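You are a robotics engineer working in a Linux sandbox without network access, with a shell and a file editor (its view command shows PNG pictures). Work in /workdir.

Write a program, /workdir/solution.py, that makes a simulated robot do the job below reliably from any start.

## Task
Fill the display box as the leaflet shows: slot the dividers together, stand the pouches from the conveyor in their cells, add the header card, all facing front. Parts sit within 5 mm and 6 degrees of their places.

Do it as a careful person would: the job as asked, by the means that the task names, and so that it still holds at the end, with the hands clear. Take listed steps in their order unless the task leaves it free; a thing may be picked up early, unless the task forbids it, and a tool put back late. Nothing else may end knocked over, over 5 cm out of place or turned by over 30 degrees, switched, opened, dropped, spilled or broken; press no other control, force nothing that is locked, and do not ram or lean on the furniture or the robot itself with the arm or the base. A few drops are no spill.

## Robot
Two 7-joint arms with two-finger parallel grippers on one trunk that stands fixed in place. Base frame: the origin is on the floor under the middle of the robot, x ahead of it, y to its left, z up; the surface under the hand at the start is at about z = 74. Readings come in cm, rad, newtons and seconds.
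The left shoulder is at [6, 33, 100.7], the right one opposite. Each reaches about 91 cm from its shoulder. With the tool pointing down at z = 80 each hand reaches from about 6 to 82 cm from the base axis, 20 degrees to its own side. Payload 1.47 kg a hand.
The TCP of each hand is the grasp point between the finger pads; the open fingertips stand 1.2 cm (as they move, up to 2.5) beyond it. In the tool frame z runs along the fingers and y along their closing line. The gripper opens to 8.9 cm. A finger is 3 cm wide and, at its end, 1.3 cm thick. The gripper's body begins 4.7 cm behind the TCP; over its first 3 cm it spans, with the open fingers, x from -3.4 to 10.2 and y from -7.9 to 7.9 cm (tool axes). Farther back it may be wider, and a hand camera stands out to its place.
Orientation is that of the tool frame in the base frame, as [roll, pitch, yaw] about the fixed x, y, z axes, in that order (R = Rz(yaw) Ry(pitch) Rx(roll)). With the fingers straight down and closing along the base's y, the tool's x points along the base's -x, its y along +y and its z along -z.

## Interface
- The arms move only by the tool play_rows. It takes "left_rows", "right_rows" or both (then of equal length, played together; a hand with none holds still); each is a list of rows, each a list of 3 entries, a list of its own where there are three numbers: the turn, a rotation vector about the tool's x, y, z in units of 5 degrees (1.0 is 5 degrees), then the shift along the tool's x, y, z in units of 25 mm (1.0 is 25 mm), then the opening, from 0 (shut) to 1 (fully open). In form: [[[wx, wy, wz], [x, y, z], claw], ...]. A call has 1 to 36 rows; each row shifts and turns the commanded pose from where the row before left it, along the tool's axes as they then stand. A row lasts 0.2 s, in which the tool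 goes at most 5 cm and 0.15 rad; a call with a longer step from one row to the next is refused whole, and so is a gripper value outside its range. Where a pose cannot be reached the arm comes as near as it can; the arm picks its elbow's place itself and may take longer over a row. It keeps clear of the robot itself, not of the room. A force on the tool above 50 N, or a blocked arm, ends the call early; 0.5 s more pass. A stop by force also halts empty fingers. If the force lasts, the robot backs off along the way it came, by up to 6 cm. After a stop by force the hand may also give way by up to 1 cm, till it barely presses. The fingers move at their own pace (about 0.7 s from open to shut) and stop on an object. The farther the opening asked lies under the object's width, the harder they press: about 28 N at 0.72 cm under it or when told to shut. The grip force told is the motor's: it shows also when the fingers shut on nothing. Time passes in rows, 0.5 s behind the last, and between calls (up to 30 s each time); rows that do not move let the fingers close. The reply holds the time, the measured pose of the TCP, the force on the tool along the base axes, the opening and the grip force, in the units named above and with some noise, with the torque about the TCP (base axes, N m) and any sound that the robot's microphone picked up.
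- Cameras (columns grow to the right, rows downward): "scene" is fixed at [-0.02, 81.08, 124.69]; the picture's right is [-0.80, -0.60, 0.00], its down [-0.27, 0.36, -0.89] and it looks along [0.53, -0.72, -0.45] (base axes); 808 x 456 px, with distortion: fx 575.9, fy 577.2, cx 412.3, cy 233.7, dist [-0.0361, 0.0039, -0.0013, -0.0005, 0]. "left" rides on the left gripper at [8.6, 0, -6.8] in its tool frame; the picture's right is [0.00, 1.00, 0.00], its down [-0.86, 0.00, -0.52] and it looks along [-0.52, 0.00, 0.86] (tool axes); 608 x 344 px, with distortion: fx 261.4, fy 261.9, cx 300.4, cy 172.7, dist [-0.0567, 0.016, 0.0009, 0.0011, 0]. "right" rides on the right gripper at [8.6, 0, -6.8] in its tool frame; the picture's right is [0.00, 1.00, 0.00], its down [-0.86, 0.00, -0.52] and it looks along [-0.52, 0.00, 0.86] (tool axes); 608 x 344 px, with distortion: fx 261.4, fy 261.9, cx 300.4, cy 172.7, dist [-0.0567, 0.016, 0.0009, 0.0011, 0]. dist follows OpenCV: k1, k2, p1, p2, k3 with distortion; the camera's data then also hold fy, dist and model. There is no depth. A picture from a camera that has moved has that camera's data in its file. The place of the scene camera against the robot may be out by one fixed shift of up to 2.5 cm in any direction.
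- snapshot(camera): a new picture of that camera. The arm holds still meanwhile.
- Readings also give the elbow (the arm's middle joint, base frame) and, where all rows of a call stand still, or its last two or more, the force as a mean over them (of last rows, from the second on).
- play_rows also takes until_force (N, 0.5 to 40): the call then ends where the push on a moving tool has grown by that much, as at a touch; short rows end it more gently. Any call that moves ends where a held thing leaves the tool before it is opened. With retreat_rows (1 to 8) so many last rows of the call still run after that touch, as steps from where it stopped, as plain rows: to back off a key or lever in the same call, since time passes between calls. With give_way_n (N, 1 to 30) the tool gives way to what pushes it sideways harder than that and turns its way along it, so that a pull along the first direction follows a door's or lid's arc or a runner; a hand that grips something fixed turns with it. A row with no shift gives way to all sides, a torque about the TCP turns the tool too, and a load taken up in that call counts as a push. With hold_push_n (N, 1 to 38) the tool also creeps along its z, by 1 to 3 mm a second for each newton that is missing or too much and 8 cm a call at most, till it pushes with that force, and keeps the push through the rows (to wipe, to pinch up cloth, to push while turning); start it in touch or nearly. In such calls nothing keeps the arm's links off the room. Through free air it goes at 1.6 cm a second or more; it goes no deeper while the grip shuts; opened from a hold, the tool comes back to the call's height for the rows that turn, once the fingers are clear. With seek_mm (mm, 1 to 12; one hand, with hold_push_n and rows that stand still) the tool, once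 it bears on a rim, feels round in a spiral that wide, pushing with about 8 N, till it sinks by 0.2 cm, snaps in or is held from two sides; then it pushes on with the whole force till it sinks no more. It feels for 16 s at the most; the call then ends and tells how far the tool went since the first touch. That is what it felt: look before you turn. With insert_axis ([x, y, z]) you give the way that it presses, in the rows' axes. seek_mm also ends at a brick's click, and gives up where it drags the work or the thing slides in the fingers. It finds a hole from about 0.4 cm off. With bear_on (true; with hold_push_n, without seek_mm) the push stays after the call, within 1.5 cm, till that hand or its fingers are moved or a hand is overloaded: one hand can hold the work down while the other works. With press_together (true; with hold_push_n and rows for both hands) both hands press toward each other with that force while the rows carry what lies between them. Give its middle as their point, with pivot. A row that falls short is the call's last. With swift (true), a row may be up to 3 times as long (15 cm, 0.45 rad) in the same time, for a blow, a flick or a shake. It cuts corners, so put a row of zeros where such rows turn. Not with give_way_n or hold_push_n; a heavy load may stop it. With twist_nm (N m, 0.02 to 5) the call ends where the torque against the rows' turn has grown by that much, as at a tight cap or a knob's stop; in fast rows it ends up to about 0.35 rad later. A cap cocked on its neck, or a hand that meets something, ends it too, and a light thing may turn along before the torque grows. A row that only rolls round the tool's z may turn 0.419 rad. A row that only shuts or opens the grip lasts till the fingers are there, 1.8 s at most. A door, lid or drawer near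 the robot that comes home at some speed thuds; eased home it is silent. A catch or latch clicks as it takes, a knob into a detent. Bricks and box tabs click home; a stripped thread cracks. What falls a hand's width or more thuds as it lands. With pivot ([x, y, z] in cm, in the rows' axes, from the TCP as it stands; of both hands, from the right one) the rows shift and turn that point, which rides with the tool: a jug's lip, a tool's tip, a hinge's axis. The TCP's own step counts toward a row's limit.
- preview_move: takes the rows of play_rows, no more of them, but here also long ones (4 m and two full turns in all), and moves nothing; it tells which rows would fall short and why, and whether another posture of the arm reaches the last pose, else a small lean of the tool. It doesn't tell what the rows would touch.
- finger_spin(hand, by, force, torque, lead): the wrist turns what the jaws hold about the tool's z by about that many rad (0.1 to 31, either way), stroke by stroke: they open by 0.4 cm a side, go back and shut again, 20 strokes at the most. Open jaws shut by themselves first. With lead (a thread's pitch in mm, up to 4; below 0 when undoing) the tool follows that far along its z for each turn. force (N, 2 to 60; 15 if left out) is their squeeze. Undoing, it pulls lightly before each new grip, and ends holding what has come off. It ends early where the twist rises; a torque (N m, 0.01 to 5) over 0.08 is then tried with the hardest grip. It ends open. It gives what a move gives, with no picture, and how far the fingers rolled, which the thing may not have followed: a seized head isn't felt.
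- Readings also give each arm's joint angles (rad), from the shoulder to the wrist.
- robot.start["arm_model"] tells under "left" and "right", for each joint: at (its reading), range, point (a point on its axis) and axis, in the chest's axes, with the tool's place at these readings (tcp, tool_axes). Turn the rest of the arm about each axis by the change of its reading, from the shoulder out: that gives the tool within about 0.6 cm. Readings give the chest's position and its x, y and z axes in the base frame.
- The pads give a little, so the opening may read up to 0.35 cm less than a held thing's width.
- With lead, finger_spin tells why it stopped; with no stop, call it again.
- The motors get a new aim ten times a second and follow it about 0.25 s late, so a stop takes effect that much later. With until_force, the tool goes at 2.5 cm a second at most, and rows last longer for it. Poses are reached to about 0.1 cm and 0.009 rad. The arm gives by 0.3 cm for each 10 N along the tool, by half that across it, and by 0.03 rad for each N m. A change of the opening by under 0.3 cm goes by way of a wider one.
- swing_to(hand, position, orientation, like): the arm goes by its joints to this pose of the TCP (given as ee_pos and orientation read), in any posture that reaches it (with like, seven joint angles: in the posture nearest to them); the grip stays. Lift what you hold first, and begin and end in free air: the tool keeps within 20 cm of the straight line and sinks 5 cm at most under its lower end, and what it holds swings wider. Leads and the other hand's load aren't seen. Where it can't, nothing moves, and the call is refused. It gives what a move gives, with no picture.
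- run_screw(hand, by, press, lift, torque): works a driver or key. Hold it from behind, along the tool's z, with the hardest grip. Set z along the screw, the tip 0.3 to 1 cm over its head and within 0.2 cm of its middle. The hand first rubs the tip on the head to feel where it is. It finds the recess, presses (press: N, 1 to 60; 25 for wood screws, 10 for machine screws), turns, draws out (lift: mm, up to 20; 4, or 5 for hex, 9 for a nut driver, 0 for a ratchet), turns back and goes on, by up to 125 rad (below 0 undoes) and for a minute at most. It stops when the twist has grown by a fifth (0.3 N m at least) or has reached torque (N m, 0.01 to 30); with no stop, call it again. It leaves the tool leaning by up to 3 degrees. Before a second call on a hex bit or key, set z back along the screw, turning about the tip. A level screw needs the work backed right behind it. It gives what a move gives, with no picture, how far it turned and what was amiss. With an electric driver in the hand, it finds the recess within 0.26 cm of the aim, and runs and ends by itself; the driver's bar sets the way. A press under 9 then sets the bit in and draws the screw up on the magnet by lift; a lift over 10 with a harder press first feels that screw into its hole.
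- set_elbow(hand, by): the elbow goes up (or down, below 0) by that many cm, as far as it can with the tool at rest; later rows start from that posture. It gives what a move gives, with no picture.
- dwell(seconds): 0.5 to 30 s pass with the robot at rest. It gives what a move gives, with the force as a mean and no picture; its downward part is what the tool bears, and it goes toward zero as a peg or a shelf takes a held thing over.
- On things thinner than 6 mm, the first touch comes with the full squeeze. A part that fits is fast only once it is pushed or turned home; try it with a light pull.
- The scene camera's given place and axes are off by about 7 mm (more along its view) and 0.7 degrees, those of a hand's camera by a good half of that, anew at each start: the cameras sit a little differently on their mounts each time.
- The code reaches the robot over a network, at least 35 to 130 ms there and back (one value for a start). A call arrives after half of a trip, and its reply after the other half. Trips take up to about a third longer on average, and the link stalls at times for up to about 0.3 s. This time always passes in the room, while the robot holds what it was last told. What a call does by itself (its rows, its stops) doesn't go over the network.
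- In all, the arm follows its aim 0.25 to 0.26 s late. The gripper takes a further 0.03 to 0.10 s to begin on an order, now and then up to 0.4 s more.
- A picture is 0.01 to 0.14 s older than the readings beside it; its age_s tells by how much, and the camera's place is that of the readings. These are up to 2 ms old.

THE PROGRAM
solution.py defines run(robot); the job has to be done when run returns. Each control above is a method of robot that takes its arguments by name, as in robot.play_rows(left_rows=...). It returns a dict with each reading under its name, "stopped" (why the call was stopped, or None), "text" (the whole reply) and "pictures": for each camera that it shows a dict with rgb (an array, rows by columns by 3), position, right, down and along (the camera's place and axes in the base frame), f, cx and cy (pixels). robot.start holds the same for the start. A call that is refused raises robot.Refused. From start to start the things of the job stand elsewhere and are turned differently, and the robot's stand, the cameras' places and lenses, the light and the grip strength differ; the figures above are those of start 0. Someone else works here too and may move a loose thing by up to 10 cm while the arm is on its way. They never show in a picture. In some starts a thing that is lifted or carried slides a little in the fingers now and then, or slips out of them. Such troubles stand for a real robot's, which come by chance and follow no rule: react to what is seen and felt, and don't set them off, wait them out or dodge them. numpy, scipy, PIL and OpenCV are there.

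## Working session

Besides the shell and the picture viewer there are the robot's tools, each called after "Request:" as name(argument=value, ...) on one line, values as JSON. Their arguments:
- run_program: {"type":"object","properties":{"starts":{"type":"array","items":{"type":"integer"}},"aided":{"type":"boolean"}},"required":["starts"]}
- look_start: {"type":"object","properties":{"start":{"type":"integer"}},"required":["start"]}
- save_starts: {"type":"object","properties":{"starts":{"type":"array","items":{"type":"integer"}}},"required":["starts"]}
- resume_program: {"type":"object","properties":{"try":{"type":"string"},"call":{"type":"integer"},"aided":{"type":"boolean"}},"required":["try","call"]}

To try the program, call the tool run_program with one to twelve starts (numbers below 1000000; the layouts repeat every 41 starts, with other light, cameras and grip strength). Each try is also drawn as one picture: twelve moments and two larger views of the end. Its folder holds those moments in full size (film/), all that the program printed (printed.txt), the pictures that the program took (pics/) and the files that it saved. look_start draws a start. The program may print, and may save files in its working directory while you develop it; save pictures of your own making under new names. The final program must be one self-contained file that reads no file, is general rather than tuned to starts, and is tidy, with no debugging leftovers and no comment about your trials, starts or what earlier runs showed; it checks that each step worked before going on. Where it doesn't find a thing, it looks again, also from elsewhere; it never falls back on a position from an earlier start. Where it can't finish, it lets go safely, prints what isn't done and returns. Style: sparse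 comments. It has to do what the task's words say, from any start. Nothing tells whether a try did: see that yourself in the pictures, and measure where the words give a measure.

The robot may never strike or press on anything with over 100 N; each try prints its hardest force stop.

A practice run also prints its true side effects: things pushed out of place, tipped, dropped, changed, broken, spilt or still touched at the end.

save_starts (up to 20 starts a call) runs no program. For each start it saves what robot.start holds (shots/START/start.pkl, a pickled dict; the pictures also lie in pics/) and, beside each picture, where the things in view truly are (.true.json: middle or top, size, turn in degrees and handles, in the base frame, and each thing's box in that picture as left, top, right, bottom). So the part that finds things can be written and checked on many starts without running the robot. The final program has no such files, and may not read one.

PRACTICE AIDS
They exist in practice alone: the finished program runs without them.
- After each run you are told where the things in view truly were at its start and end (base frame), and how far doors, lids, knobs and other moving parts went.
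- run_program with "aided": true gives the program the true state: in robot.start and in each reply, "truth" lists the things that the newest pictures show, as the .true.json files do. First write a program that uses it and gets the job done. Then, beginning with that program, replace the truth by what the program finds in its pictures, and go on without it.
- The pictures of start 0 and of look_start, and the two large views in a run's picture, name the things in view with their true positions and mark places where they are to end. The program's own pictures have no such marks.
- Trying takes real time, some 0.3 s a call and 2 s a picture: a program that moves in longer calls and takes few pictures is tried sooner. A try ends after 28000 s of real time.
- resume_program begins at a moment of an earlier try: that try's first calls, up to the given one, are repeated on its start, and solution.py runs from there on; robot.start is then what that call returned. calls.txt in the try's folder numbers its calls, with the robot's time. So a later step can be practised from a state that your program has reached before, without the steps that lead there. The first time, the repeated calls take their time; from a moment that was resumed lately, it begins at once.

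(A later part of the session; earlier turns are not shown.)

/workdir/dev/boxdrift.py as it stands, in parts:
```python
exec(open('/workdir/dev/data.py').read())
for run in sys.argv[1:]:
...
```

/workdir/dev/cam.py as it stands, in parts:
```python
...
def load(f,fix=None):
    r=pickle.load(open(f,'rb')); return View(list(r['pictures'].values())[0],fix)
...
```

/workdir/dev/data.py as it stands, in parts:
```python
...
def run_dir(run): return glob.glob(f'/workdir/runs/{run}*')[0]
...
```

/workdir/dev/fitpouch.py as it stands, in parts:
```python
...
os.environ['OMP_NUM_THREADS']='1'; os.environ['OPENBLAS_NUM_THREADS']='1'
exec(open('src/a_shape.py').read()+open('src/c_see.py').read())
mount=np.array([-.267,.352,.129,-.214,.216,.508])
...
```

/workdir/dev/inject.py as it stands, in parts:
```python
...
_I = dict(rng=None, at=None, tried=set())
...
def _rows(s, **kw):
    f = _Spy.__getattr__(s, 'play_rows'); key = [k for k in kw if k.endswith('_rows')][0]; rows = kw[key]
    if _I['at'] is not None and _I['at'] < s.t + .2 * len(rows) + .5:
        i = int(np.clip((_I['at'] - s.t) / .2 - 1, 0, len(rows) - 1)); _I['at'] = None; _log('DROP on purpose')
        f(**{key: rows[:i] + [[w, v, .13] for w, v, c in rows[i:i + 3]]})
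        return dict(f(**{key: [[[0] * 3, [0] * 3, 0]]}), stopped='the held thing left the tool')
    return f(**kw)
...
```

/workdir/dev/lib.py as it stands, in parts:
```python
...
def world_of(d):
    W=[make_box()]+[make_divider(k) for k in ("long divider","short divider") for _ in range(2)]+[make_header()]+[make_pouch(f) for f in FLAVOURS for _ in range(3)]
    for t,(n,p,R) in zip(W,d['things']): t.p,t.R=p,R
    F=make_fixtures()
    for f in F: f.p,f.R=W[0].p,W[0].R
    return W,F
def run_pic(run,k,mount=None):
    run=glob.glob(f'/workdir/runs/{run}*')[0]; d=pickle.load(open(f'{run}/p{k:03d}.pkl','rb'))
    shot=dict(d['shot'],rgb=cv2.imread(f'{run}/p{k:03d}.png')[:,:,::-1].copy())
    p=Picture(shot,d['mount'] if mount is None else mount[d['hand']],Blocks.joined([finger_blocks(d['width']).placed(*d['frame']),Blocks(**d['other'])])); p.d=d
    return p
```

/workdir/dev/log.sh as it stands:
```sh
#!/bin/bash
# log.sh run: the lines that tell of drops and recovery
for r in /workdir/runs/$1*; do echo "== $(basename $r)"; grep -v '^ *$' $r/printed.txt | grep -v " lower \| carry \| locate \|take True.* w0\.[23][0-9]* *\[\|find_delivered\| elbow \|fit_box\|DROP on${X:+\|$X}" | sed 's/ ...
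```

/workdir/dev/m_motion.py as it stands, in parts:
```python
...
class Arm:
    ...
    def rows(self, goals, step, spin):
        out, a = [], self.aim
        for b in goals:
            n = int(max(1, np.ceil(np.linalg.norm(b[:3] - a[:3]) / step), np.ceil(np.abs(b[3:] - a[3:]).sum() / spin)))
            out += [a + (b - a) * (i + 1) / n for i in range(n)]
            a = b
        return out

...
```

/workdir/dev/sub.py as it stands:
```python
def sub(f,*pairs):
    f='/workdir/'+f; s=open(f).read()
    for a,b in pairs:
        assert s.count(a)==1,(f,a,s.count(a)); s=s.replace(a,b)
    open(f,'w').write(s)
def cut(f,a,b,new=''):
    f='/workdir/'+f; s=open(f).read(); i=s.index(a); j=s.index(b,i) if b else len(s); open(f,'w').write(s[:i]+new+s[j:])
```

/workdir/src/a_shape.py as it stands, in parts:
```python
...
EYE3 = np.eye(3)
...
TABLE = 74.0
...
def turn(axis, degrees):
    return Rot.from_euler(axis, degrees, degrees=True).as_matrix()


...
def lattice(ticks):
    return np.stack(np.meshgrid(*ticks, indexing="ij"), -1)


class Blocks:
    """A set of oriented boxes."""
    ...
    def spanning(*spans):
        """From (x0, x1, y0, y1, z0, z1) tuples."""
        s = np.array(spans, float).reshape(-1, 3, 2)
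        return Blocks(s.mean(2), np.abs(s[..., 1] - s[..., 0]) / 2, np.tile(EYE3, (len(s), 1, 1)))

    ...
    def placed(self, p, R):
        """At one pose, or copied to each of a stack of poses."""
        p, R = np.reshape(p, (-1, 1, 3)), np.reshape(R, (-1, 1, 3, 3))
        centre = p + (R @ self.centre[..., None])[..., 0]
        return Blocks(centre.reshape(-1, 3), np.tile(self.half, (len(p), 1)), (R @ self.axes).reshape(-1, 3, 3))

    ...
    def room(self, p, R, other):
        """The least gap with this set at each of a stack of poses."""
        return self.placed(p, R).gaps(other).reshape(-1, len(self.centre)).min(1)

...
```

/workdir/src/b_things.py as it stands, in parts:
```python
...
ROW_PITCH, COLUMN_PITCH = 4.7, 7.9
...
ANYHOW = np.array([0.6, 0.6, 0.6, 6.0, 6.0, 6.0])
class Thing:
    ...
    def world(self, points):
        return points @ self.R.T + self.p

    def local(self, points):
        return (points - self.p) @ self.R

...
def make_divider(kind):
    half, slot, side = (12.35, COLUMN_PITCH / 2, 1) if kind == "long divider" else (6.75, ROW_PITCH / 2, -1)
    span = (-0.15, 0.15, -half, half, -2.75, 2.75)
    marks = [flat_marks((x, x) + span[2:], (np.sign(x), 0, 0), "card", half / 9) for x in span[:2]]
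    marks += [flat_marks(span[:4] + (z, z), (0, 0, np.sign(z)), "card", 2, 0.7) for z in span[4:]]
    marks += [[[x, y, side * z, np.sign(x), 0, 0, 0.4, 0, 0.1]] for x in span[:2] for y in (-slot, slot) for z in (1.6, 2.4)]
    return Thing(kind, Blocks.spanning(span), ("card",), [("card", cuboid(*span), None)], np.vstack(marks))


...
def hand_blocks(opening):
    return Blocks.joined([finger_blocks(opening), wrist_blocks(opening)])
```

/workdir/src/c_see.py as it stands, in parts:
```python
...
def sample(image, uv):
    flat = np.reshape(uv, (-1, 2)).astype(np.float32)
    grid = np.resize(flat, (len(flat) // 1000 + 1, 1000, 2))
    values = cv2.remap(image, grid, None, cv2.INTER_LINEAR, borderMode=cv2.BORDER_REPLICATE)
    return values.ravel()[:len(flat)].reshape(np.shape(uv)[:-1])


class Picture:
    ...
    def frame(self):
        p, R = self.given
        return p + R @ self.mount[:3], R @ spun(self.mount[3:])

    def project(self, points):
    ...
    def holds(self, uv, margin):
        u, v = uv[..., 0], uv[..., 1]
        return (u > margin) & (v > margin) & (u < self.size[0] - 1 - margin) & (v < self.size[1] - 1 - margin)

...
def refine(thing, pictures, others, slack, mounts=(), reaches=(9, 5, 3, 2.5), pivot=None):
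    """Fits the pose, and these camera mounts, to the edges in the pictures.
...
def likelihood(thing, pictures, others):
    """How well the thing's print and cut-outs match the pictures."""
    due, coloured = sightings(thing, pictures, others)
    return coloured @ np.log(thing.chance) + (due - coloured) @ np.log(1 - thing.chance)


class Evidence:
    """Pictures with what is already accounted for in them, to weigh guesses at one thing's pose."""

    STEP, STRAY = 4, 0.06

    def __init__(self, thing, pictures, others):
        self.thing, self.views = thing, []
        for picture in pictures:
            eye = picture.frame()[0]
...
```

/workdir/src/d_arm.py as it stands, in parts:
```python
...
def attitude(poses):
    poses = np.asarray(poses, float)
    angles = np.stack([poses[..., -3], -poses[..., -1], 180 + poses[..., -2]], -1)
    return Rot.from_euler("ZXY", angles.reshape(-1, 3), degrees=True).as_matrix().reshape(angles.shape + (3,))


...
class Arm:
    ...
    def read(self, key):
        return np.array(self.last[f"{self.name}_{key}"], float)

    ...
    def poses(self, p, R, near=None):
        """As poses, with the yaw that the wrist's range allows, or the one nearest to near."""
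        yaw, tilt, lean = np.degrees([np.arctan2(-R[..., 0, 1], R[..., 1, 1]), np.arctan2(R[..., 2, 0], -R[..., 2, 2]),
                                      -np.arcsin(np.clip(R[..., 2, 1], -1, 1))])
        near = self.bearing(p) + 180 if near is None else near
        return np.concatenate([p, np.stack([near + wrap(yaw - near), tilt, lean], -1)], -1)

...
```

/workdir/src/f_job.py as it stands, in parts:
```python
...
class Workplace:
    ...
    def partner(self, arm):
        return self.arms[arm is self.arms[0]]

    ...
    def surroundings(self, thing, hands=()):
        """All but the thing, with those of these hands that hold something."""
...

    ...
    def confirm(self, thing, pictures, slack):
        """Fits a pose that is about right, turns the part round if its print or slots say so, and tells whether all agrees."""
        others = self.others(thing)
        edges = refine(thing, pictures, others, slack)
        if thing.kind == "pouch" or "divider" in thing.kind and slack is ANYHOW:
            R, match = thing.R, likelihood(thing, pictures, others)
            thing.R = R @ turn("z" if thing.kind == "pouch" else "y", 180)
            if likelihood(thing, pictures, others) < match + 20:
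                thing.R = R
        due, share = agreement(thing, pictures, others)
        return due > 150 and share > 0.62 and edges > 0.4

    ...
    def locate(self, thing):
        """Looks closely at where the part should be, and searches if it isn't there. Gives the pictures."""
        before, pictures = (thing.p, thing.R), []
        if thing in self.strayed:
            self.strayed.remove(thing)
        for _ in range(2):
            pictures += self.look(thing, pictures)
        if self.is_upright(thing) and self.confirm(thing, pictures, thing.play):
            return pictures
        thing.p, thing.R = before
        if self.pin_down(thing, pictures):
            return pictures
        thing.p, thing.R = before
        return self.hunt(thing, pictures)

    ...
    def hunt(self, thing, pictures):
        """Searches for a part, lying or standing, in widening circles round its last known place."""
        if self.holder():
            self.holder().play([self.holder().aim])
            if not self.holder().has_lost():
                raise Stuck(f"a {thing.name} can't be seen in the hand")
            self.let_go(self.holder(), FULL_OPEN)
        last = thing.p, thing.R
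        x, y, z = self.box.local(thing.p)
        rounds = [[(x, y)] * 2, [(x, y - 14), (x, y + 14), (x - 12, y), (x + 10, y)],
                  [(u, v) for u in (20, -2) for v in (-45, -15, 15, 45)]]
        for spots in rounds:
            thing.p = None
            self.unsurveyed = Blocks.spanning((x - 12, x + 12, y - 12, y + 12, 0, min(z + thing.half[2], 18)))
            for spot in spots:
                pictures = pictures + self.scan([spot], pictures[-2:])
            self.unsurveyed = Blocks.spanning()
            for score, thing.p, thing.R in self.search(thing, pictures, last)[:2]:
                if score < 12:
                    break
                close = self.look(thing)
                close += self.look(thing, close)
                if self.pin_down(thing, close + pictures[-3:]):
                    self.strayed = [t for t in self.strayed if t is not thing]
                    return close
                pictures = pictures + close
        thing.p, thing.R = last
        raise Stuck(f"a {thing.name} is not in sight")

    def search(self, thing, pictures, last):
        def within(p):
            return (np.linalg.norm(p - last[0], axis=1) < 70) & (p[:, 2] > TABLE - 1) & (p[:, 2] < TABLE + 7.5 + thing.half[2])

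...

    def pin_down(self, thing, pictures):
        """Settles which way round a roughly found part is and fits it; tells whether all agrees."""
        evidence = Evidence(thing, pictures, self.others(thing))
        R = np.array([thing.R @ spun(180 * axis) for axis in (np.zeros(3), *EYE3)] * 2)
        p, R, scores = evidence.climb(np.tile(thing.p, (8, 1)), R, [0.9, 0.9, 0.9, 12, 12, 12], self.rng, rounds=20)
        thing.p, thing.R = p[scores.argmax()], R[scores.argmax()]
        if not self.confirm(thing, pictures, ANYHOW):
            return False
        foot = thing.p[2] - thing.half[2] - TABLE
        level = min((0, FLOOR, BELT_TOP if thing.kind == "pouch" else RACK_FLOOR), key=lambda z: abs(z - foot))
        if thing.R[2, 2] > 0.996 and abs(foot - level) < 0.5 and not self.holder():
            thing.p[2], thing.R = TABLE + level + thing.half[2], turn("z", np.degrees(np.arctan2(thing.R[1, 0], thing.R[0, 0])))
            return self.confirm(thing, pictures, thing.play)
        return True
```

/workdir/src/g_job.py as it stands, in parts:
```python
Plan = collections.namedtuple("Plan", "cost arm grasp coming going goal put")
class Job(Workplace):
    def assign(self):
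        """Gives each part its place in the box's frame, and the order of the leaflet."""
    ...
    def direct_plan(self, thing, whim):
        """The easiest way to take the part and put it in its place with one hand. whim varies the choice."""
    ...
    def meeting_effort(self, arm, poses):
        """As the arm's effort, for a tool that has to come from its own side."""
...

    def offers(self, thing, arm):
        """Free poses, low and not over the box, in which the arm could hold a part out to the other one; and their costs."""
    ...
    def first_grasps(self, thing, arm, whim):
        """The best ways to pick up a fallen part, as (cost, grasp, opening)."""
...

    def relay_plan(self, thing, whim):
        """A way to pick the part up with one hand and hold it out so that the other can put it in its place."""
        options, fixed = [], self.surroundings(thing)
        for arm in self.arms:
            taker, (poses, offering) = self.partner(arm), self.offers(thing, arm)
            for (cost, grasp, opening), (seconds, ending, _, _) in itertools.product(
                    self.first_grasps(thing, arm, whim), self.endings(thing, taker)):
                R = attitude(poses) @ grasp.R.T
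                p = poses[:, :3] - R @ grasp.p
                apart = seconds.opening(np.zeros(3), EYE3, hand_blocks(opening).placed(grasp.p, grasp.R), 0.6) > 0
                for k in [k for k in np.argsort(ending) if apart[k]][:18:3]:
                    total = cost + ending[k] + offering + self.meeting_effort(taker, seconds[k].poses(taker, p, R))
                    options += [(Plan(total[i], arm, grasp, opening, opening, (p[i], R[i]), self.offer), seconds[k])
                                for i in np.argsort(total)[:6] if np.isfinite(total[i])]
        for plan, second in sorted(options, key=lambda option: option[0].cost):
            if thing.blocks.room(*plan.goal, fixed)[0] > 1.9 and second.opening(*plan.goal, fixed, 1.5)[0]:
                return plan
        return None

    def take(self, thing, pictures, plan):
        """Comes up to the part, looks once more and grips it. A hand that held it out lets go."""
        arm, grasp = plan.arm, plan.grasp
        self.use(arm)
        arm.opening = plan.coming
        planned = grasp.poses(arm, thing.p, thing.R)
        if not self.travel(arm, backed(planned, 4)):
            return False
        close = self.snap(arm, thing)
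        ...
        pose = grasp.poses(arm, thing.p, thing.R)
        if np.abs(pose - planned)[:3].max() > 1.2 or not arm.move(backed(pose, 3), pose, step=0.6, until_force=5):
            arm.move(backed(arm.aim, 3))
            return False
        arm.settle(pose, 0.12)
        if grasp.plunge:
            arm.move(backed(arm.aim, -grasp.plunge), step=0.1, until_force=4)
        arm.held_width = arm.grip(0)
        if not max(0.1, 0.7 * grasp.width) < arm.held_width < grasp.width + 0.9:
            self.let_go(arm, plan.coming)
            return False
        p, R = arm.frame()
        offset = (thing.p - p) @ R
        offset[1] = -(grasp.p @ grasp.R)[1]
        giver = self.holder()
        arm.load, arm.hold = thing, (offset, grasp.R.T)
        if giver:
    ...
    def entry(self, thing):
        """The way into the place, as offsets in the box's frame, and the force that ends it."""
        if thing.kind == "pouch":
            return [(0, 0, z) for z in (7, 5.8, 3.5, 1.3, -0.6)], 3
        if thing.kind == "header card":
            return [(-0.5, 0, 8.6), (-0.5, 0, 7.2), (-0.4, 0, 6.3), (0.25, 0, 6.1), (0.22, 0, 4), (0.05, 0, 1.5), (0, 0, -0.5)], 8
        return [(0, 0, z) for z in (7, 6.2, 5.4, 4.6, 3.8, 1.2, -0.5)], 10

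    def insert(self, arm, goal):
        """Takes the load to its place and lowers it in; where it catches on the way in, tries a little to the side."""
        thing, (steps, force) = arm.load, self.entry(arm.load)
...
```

Request:
run_program(starts=[14,15], aided=true)

```text
start 14: the program ran to its end; ended at 569 s after 264 calls; force stops 0; side effects: none; picture: runs/017_start14/film.png
truly, at the start (base frame, cm): long divider strip middle [46.5, 35.5, 77.5], turned -90.0 degrees; short divider strip middle [49.0, -22.0, 77.6], turned -90.0 degrees; long divider strip middle [52.0, 35.5, 77.5], turned -90.0 degrees; short divider strip middle [55.0, -22.0, 77.6], turned -90.0 degrees; header card middle [57.9, 35.5, 83.8], turned -90.0 degrees; mini pouch middle [70.6, 43.8, 85.5], turned -99.0 degrees; mini pouch middle [69.7, 33.0, 85.5], turned -96.0 degrees; mini pouch middle [69.6, 23.1, 85.5], turned -87.0 degrees; mini pouch middle [69.7, 14.2, 85.5], turned -87.0 degrees; mini pouch middle [69.9, 5.4, 85.5], turned -90.0 degrees; mini pouch middle [70.1, -6.5, 85.5], turned -105.0 degrees; mini pouch middle [70.0, -16.5, 85.5], turned -90.0 degrees; mini pouch middle [71.1, -25.7, 85.5], turned 110.0 degrees; mini pouch middle [69.5, -40.6, 85.5], turned -90.0 degrees; display box middle [52.4, 5.0, 77.7], turned -90.0 degrees
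truly, at the end (base frame, cm): long divider strip middle [50.6, 30.6, 77.2], turned -90.0 degrees; short divider strip middle [51.9, 6.0, 74.5], turned 176.0 degrees; long divider strip middle [52.1, 35.5, 77.6], turned -90.0 degrees; short divider strip middle [55.0, -22.0, 77.6], turned -90.0 degrees; header card middle [57.9, 35.5, 83.8], turned -90.0 degrees; mini pouch middle [84.6, 30.5, 75.2], turned 160.0 degrees; mini pouch middle [56.7, 12.9, 79.9], turned -90.0 degrees; mini pouch middle [56.7, -2.8, 79.9], turned -90.0 degrees; mini pouch middle [69.7, 14.2, 85.5], turned -87.0 degrees; mini pouch middle [69.9, 5.4, 85.5], turned -90.0 degrees; mini pouch middle [70.1, -6.5, 85.5], turned -105.0 degrees; mini pouch middle [70.0, -16.5, 85.5], turned -90.0 degrees; mini pouch middle [71.1, -25.7, 85.5], turned 110.0 degrees; mini pouch middle [69.5, -40.6, 85.5], turned -90.0 degrees

start 15: the program ran to its end; ended at 571 s after 259 calls; force stops 0; side effects: none; picture: runs/017_start15/film.png
truly, at the start (base frame, cm): long divider strip middle [46.5, 40.5, 77.5], turned -90.0 degrees; short divider strip middle [49.0, -17.0, 77.6], turned -90.0 degrees; long divider strip middle [52.0, 40.5, 77.5], turned -90.0 degrees; short divider strip middle [55.0, -17.0, 77.6], turned -90.0 degrees; header card middle [57.9, 40.5, 83.8], turned -90.0 degrees; mini pouch middle [69.9, 50.6, 85.5], turned -94.0 degrees; mini pouch middle [70.6, 37.5, 85.5], turned -96.0 degrees; mini pouch middle [70.0, 28.5, 85.5], turned -84.0 degrees; mini pouch middle [70.3, 17.5, 85.5], turned -90.0 degrees; mini pouch middle [68.2, 8.2, 85.5], turned -4.0 degrees; mini pouch middle [70.0, -1.7, 85.5], turned -100.0 degrees; mini pouch middle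 [70.0, -11.5, 85.5], turned -90.0 degrees; mini pouch middle [70.8, -20.8, 85.5], turned 123.0 degrees; mini pouch middle [69.9, -34.2, 85.5], turned -19.0 degrees; display box middle [52.4, 10.0, 77.7], turned -90.0 degrees
truly, at the end (base frame, cm): long divider strip middle [54.3, 9.8, 77.1], turned -90.0 degrees; short divider strip middle [52.0, 13.8, 77.1], turned -180.0 degrees; long divider strip middle [52.0, 40.5, 77.5], turned -90.0 degrees; short divider strip middle [55.0, -17.0, 77.6], turned -90.0 degrees; header card middle [57.9, 40.5, 83.8], turned -90.0 degrees; mini pouch middle [56.5, 9.9, 79.9], turned -90.0 degrees; mini pouch middle [56.7, 17.8, 79.9], turned -90.0 degrees; mini pouch middle [56.8, 2.0, 79.9], turned -90.0 degrees; mini pouch middle [70.3, 17.5, 85.5], turned -90.0 degrees; mini pouch middle [68.2, 8.2, 85.5], turned -4.0 degrees; mini pouch middle [70.0, -1.7, 85.5], turned -100.0 degrees; mini pouch middle [70.0, -11.5, 85.5], turned -90.0 degrees; mini pouch middle [70.8, -20.8, 85.5], turned 123.0 degrees; mini pouch middle [69.9, -34.2, 85.5], turned -19.0 degrees; nut pouch middle [28.7, -92.5, 92.8], turned -87.0 degrees
```

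```bash
cd /workdir; dev/log.sh 017
```

```text
== 017_start14
p19 has_lost SLIP long divider after 4.7 s, moved [4.09 -7.52 6.59]
p21 search 269 [-1.6 25. 2.7] t119 | 260 [-1.9 23.9 2.9] t25 TRUE ['[-1.3 25.4 3.3] y-90 T28']
p23 pin_down True long [-1.2 25.6 3.1] y90 t149 ERR [0.14 0.19 -0.23] dy180 T28
p23 relay_plan None
p23 STUCK a long divider can't be reached long [-1.2 25.6 3.1] y90 t149 ERR [0.14 0.19 -0.23] dy180 T28
p26 has_lost SLIP short divider after 5.7 s, moved [-1.11 11.5 5.17]
p28 search 165 [-27.3 -64. 1.5] t52 | 155 [-27.5 -62.5 1.8] t10 TRUE ['[-5. -17.6 2.8] y-167 T0']
p30 confirm NO short [-25. -61.7 2.2] y-131 t22 ERR [-28.12 -34.56 -1.42] dy-41 T0 [4801.8 0.16]
p30 pin_down False short [-25. -61.7 2.2] y-131 t22 ERR [-28.12 -34.56 -1.42] dy-41 T0
p32 confirm NO short [-24.7 -60.8 2.5] y-128 t21 ERR [-27.83 -33.69 -1.11] dy-38 T0 [4247.5 0.18]
p32 pin_down False short [-24.7 -60.8 2.5] y-128 t21 ERR [-27.83 -33.69 -1.11] dy-38 T0
p36 search 254 [-27.2 -77. -0. ] t87 | 253 [-27.2 -76.9 -0.1] t87 TRUE ['[-5. -17.6 2.8] y-167 T0']
p38 confirm NO short [-26.5 -77.8 -1.6] y111 t92 ERR [-29.61 -50.67 -5.19] dy-159 T0 [0. 0.]
p38 pin_down False short [-26.5 -77.8 -1.6] y111 t92 ERR [-29.61 -50.67 -5.19] dy-159 T0
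p39 play right FAIL None want [25.47 -67.86 86.09 -14.48 -10.96 0. ] off [-0.15 1.39 0.19 0.02 0.47 -0.37] spare 35.1 roll -132/-122 bend 34/35
p40 confirm NO short [-30. -82.5 -1.6] y-103 t86 ERR [-33.13 -55.38 -5.18] dy-13 T0 [13344.55 0.9 ]
p40 pin_down False short [-30. -82.5 -1.6] y-103 t86 ERR [-33.13 -55.38 -5.18] dy-13 T0
p48 search 402 [-5. -17.6 3. ] t1 | 401 [-4.9 -17.6 3. ] t1 TRUE ['[-5. -17.6 2.8] y-167 T0']
p50 pin_down True short [-5. -17.6 2.8] y12 t0 ERR [-0.01 0.04 -0.05] dy179 T0
p52 FITTED short [0.1 4. 3.1] y-0 t0 ERR [-0.02 0.04 -0.1 ] dy180 T1
p55 has_lost SLIP red pouch after 4.7 s, moved [-6.34 -10.37 2.34]
p57 search 62 [8.2 12.8 8.8] t54 | 48 [7.7 12.7 6.7] t63 TRUE ['[8.4 12.7 8.8] y-88 T54']
p59 pin_down True red [8.3 12.8 8.9] y-88 t55 ERR [-0.12 0.1 0.09] dy-0 T54
p60 take False right [276. -5. -54.] red [8.3 12.8 8.9] y-88 t55 ERR [-0.12 0.1 0.09] dy-0 T53 w0.19 
p62 pin_down True red [8.2 12.8 8.8] y-88 t54 ERR [-0.13 0.05 0.04] dy0 T53
p66 FITTED red [4.8 -7.9 5.9] y-90 t0 ERR [0.02 -0.04 -0.05] dy0 T0
p69 has_lost SLIP teal pouch after 5.8 s, moved [-12.9 -20.2 1.38]
p75 FITTED teal [4.8 7.8 5.9] y-91 t0 ERR [-0.06 -0.01 -0.05] dy-1 T0
p78 HEARD ['heard: thud']
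p78 has_lost SLIP yellow pouch after 4.4 s, moved [-4.44 -19.08 2.44]
p80 search 80 [32.3 25.3 1.2] t95 | 80 [32.4 25.6 1.4] t102 TRUE ['[32.8 25.4 1.2] y160 T99']
p82 pin_down True yellow [32.8 25.5 1.3] y160 t99 ERR [-0.02 0.11 0.12] dy-0 T99
p82 relay_plan None
p82 STUCK a yellow pouch can't be reached yellow [32.8 25.5 1.3] y160 t99 ERR [-0.02 0.11 0.12] dy-0 T99
p82 END cpu 142
== 017_start15
p16 confirm NO red [17.8 -44.2 11.5] y-21 t0 ERR [-0.11 -0.06 -0. ] dy-2 T0 [644.64 0.97]
p16 confirm NO red [17.8 -44.2 11.5] y-21 t0 ERR [-0.11 -0.05 -0. ] dy-2 T0 [627.4 0.97]
p25 has_lost SLIP long divider after 5.8 s, moved [3.52 -19.15 6.83]
p27 search 62 [-1.1 18.2 3. ] t5 | 60 [-1.2 21.3 2.5] t4 TRUE ['[-2. 19.5 6.9] y-90 T17']
p29 pin_down True long [-2. 19.4 6.8] y-90 t163 ERR [-0.07 -0.06 -0.15] dy-0 T17
p29 relay_plan ((6.7), 'right', 0.3, ([270., 73., -0.]), ([45., -27., 91., 93., -64., -29.]), ([-0. , -11.85, -1.95]))
p32 pin_down True long [-9.3 -26.1 13.8] y107 t142 ERR [-0.06 -0.08 -0.14] dy180 T142
p32 relay_plan ((5.4), 'right', 0.3, ([93., -64., -29.]), ([59., -10., 101., 282., 48., 10.]), ([-0.03, 11.81, 1.74]))
p34 pin_down True long [4. -12.5 17.5] y-70 t43 ERR [-0.06 -0.02 -0.04] dy0 T43
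p36 FITTED long [2.4 0. 3.1] y-90 t0 ERR [-0.07 0.02 -0. ] dy0 T0
p39 has_lost SLIP short divider after 6.9 s, moved [-0.11 13.2 6.41]
p41 search 82 [-4.3 -16.5 3.4] t1 | 79 [-4.5 -16.5 3.6] t6 TRUE ['[-4.2 -16.3 2.8] y-173 T0']
p43 pin_down True short [-4.1 -16.4 2.7] y-173 t1 ERR [0.04 -0.08 -0.05] dy0 T0
p45 FITTED short [0. 4. 3.1] y-180 t0 ERR [-0.04 0.07 -0. ] dy0 T0
p51 FITTED red [4.8 -7.9 5.9] y-90 t0 ERR [-0.06 -0.08 -0.05] dy0 T0
p57 FITTED teal [4.8 7.9 5.8] y-90 t0 ERR [-0.02 -0.09 -0.05] dy0 T0
p60 take False left [268. 10. -0.] yellow [18. 40.8 11.5] y-92 t0 ERR [0.07 0.02 -0. ] dy0 T0 w0.19 
p63 has_lost SLIP yellow pouch after 5.1 s, moved [-4.17 -26.42 1.67]
p65 search 92 [14.9 21.3 11.3] t1 | 71 [15.7 21.9 8.3] t9 TRUE ['[14.9 21.5 11.5] y-90 T0']
p67 pin_down True yellow [14.9 21.4 11.5] y-90 t0 ERR [-0.04 -0.1 -0. ] dy-0 T0
p71 FITTED yellow [4.6 0. 5.8] y-90 t0 ERR [-0.01 -0.04 -0.05] dy0 T0
p71 END cpu 126
```

```bash
cd /workdir && python3 - <<'P'
import cv2,numpy as np
L=[('017_start14',22),('017_start14',23),('017_start15',28),('017_start15',29),('017_start14',58),('017_start14',81)]
I=[cv2.imread(f'runs/{r}/p{k:03d}.png') for r,k in L]
cv2.imwrite('/tmp/m.png',np.vstack([np.hstack(I[i:i+2]) for i in (0,2,4)]))
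P
```

```text
(no output)
```

View /tmp/m.png

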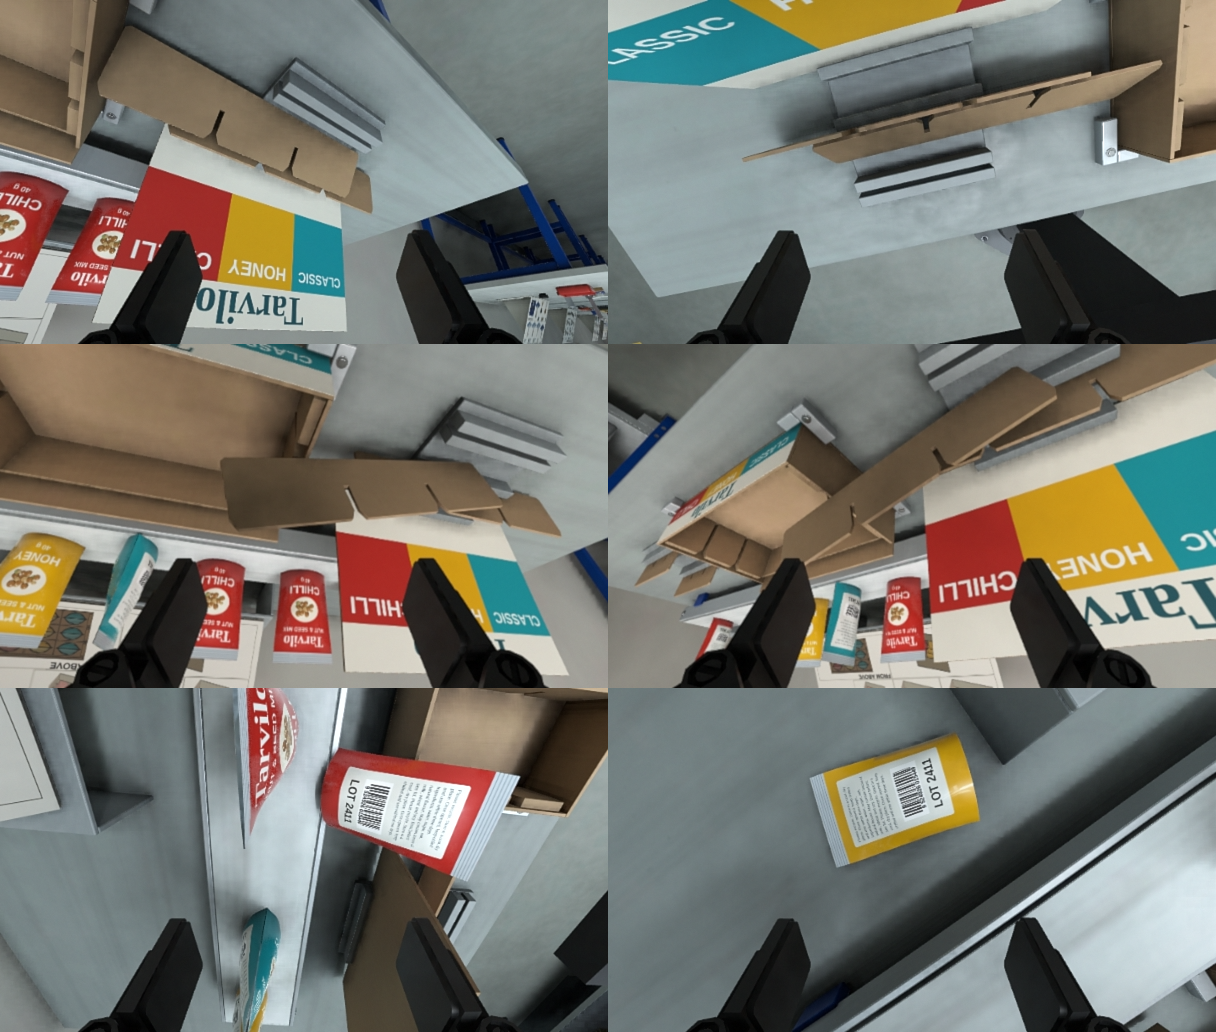

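```bash
cd /workdir && python3 - <<'P'
exec(open('/workdir/dev/sub.py').read())
sub('src/b_things.py',('''    half, slot, side = (12.35, COLUMN_PITCH / 2, 1) if kind == "long divider" else (6.75, ROW_PITCH / 2, -1)
''','''    half = 12.35 if kind == "long divider" else 6.75
'''),('''    marks += [[[x, y, side * z, np.sign(x), 0, 0, 0.4, 0, 0.1]] for x in span[:2] for y in (-slot, slot) for z in (1.6, 2.4)]
''',''))
sub('src/c_see.py',('''class Evidence:''','''def slots_shown(divider, pictures):
    """Above 0 as far as the slots show at the edge that should have them, below 0 as far as they show at the other."""
    pitch, side = (COLUMN_PITCH, 1) if divider.kind == "long divider" else (ROW_PITCH, -1)
    heights = side * np.array([-2.2, -1.6, -1.0, 1.0, 1.6, 2.2])
    spots = lattice([[0], [-pitch / 2, pitch / 2], heights])[0, :, :, None] + np.linspace(-0.9, 0.9, 13)[:, None] * EYE3[1]
    total = 0.0
    for picture in pictures:
        uv = picture.project(divider.world(spots))
        colours = np.log(10 + np.stack([sample(np.ascontiguousarray(plane), uv) for plane in cv2.split(picture.image)], -1))
        contrast = np.linalg.norm(colours[:, :, 3:-3, None] - colours[:, :, None, ::12], axis=-1).min(3).max(2)
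        flanked = (sample(picture.mask[0], uv)[..., ::12].min(2) > 0.7) & picture.holds(uv, 2).all(2)
        total += (flanked * np.clip(contrast - 0.1, 0, 0.4)).sum(0) @ np.sign(side * heights)
    return total


class Evidence:'''),("How well the thing's print and cut-outs match","How well the thing's print matches"))
sub('src/f_job.py',('''        if thing.kind == "pouch" or "divider" in thing.kind and slack is ANYHOW:
            R, match = thing.R, likelihood(thing, pictures, others)
            thing.R = R @ turn("z" if thing.kind == "pouch" else "y", 180)
            if likelihood(thing, pictures, others) < match + 20:
                thing.R = R
''','''        if thing.kind == "pouch":
            R, match = thing.R, likelihood(thing, pictures, others)
            thing.R = R @ turn("z", 180)
            if likelihood(thing, pictures, others) < match + 50:
                thing.R = R
        elif "divider" in thing.kind and slots_shown(thing, pictures) < -0.8:
            thing.R = thing.R @ turn("y", 180)
'''),
("if self.pin_down(thing, pictures):","if self.pin_down(thing, pictures, before[1]):"),
("self.pin_down(thing, close + pictures[-3:]):","self.pin_down(thing, close + pictures[-3:], last[1]):"),
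('''    def pin_down(self, thing, pictures):''','''    def pin_down(self, thing, pictures, likely):'''),
('''        thing.p, thing.R = p[scores.argmax()], R[scores.argmax()]
''','''        thing.p, thing.R = p[scores.argmax()], R[scores.argmax()]
        if "divider" in thing.kind and thing.R[:, 2] @ likely[:, 2] < 0:
            thing.R = thing.R @ turn("y", 180)
'''),
('''            return (np.linalg.norm(p - last[0], axis=1) < 70) & (p[:, 2] > TABLE - 1) & (p[:, 2] < TABLE + 7.5 + thing.half[2])''',
'''            return ((self.box.local(p) > [-13, -70, -1]) & (self.box.local(p) < [45, 65, 7.5 + thing.half[2]])).all(1)'''))
sub('src/g_job.py',("max(0.1, 0.7 * grasp.width) <","max(0.1, grasp.width - 2) <"))
cut('src/g_job.py','    def relay_plan(self','    def take(self','''    def relay_plan(self, thing, whim):
        """A way to pick the part up with one hand and hold it out so that the other can put it in its place."""
        plans, fixed = [], self.surroundings(thing)
        for arm in self.arms:
            taker, (poses, offering) = self.partner(arm), self.offers(thing, arm)
            endings = list(self.endings(thing, taker))
            for cost, grasp, opening in self.first_grasps(thing, arm, whim):
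                R = attitude(poses) @ grasp.R.T
                p = poses[:, :3] - R @ grasp.p
                free = thing.blocks.room(p, R, fixed) > 1.9
                p, R, cost = p[free], R[free], cost + offering[free]
                for seconds, ending, _, _ in endings:
                    apart = seconds.opening(np.zeros(3), EYE3, hand_blocks(opening).placed(grasp.p, grasp.R), 0.6) > 0
                    for k in [k for k in np.argsort(ending) if apart[k]][:18:3]:
                        total = cost + ending[k] + self.meeting_effort(taker, seconds[k].poses(taker, p, R))
                        best = np.argsort(total)[:25]
                        best = best[total[best] < min((plan.cost for plan in plans), default=np.inf)]
                        plans += [Plan(total[i], arm, grasp, opening, opening, (p[i], R[i]), self.offer)
                                  for i in best[seconds[k].opening(p[best], R[best], fixed, 1.5) > 0]]
        return min(plans, key=lambda plan: plan.cost, default=None)

''')
sub('dev/inject.py',("for w, v, c in rows[i:i + 3]]})","for w, v, c in rows[i:i + 2]] + [[[0] * 3, [0] * 3, .13]] * 3})"),("int(np.clip((_I['at'] - s.t) / .2 - 1, 0, len(rows) - 1))","int(np.clip((_I['at'] - s.t) / .2 - 1, 0, min(30, len(rows) - 1)))"))
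P
cat > dev/replan.py <<'P'
# replan.py run pic index [x y z yaw tiltaxis...]: plans from the believed state saved with a picture
s=open('/workdir/dev/data.py').read(); exec(s)
class R_:
    start=pickle.load(open(f"/workdir/shots/{int(run_dir(sys.argv[1]).split('start')[1])%41}/start.pkl",'rb'))
def job_at(run,k):
    j=Job(R_); W,F=world_of(run_pic(run,17).d); j.box,j.fixtures,j.cards,j.pouches=W[0],F,W[1:6],W[6:]; j.unsurveyed=Blocks.spanning(); j.assign()
    for t,(n,p,R) in zip(W,run_pic(run,k).d['things']): t.p,t.R=p,R
    return j,W
def show_plan(j,t,r): print(r and (r.put.__name__,round(r.cost,1), r.arm.name, r.grasp.width, r.grasp.poses(r.arm, t.p, t.R)[3:].round(), r.grasp.poses(r.arm, *r.goal).round(), r.grasp.p))
if sys.argv[0].endswith('replan.py'):
    j,W=job_at(sys.argv[1],int(sys.argv[2])); t=W[int(sys.argv[3])]; print(t.name,j.box.local(t.p),t.R[:,2])
    for flip in (0,180):
        t.R=t.R@turn('y',flip); t0=time.time(); show_plan(j,t,j.direct_plan(t,0)); show_plan(j,t,j.relay_plan(t,0)); print([len(j.first_grasps(t,a,0)) for a in j.arms],time.time()-t0)
P
cat > dev/t12.py <<'P'
exec(open('/workdir/dev/data.py').read())
for run,ks,later,i in (('015_start6',(32,33,34,35),35,4),('013_start0',(28,29,30,31),31,3),('017_start14',(20,21,22,23),24,1),('017_start15',(26,27,28,29),30,1),('017_start15',(17,18),24,1),('017_start15',(23,24),24,1),('017_start15',(31,32),32,1),('017_start15',(37,38),39,3)):
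    P=[run_pic(run,k) for k in ks]; W,F=world_of(run_pic(run,later).d); 
    for t in W[1:5]:
        if np.linalg.norm(t.p-P[-1].frame()[0])<35: refine(t,P,[u for u in W+F if u is not t and u.p is not None],ANYHOW); print(run,t.name,W[0].local(t.p).round(),t.R[2,2].round(2),[round(float(slots_shown(t,[p])),1) for p in P])
P
python3 dev/t12.py; for i in 1 2; do python3 dev/replan.py 017_start14 24 $i; done
```

```text
015_start6 long divider [2. 0. 3.] 1.0 [1.6, 1.4, 0.4, 0.0]
015_start6 long divider [-2. -0.  3.] 1.0 [2.3, 0.6, 0.0, 0.0]
015_start6 short divider [  2. -22.   3.] -0.01 [2.4, 2.4, 2.4, 2.4]
015_start6 short divider [-0.  4.  3.] 1.0 [-0.0, -0.5, 0.8, 0.0]
013_start0 long divider [ 3. -1.  3.] 1.0 [-0.2, 0.0, 0.0, 0.8]
013_start0 long divider [-2. -1.  3.] 1.0 [0.3, 0.0, 0.8, 0.8]
013_start0 short divider [ -0. -18.  -0.] -0.01 [2.1, 1.7, 2.1, 2.3]
013_start0 short divider [-0.  4.  3.] 1.0 [1.0, -0.6, 0.0, -0.5]
017_start14 long divider [-1. 26.  3.] -0.86 [-2.4, -2.4, -2.4, -2.2]
017_start14 long divider [ 0. 30.  3.] 1.0 [1.4, 0.7, 0.8, 0.6]
017_start15 long divider [-2. 19.  7.] -0.96 [-1.1, -0.0, -2.3, -2.4]
017_start15 long divider [ 0. 31.  3.] 1.0 [0.0, 0.5, 2.3, 1.9]
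017_start15 long divider [-5. 31.  3.] 1.0 [1.5, 2.2]
017_start15 long divider [ 0. 31.  3.] 1.0 [0.7, 2.0]
017_start15 long divider [ -9. -26.  14.] 0.79 [-2.2, -2.2]
017_start15 long divider [ 3. -0.  3.] 1.0 [1.8, 0.8]
017_start15 short divider [  3. -27.   3.] 1.0 [0.8, 0.4]
017_start15 short divider [ -3. -27.   3.] 1.0 [0.8, 0.0]
long divider [-1.17 25.61  3.07] [-0.52  0.   -0.86]
None
None
[0, 0] 5.116663932800293
None
None
[0, 0] 6.017955541610718
long divider [-0.06 30.58  3.55] [0. 0. 1.]
('insert', np.float64(3.2), 'left', 0.3, array([90.,  0., -0.]), array([50., 14., 79., 90., -0.,  0.]), array([-0.  ,  9.4 ,  2.05]))
('offer', np.float64(6.2), 'left', 0.3, array([90., 30., -0.]), array([ 49., -23.,  89., 111.,  25.,  -5.]), array([ 0.  , 12.08,  2.42]))
[16, 0] 13.230494022369385
None
('offer', np.float64(7.6), 'left', 0.3, array([270.,  45.,   0.]), array([ 47.,  31.,  88., 288., -64.,   4.]), array([ 0.  , 10.93, -2.22]))
[16, 0] 9.786003828048706
```

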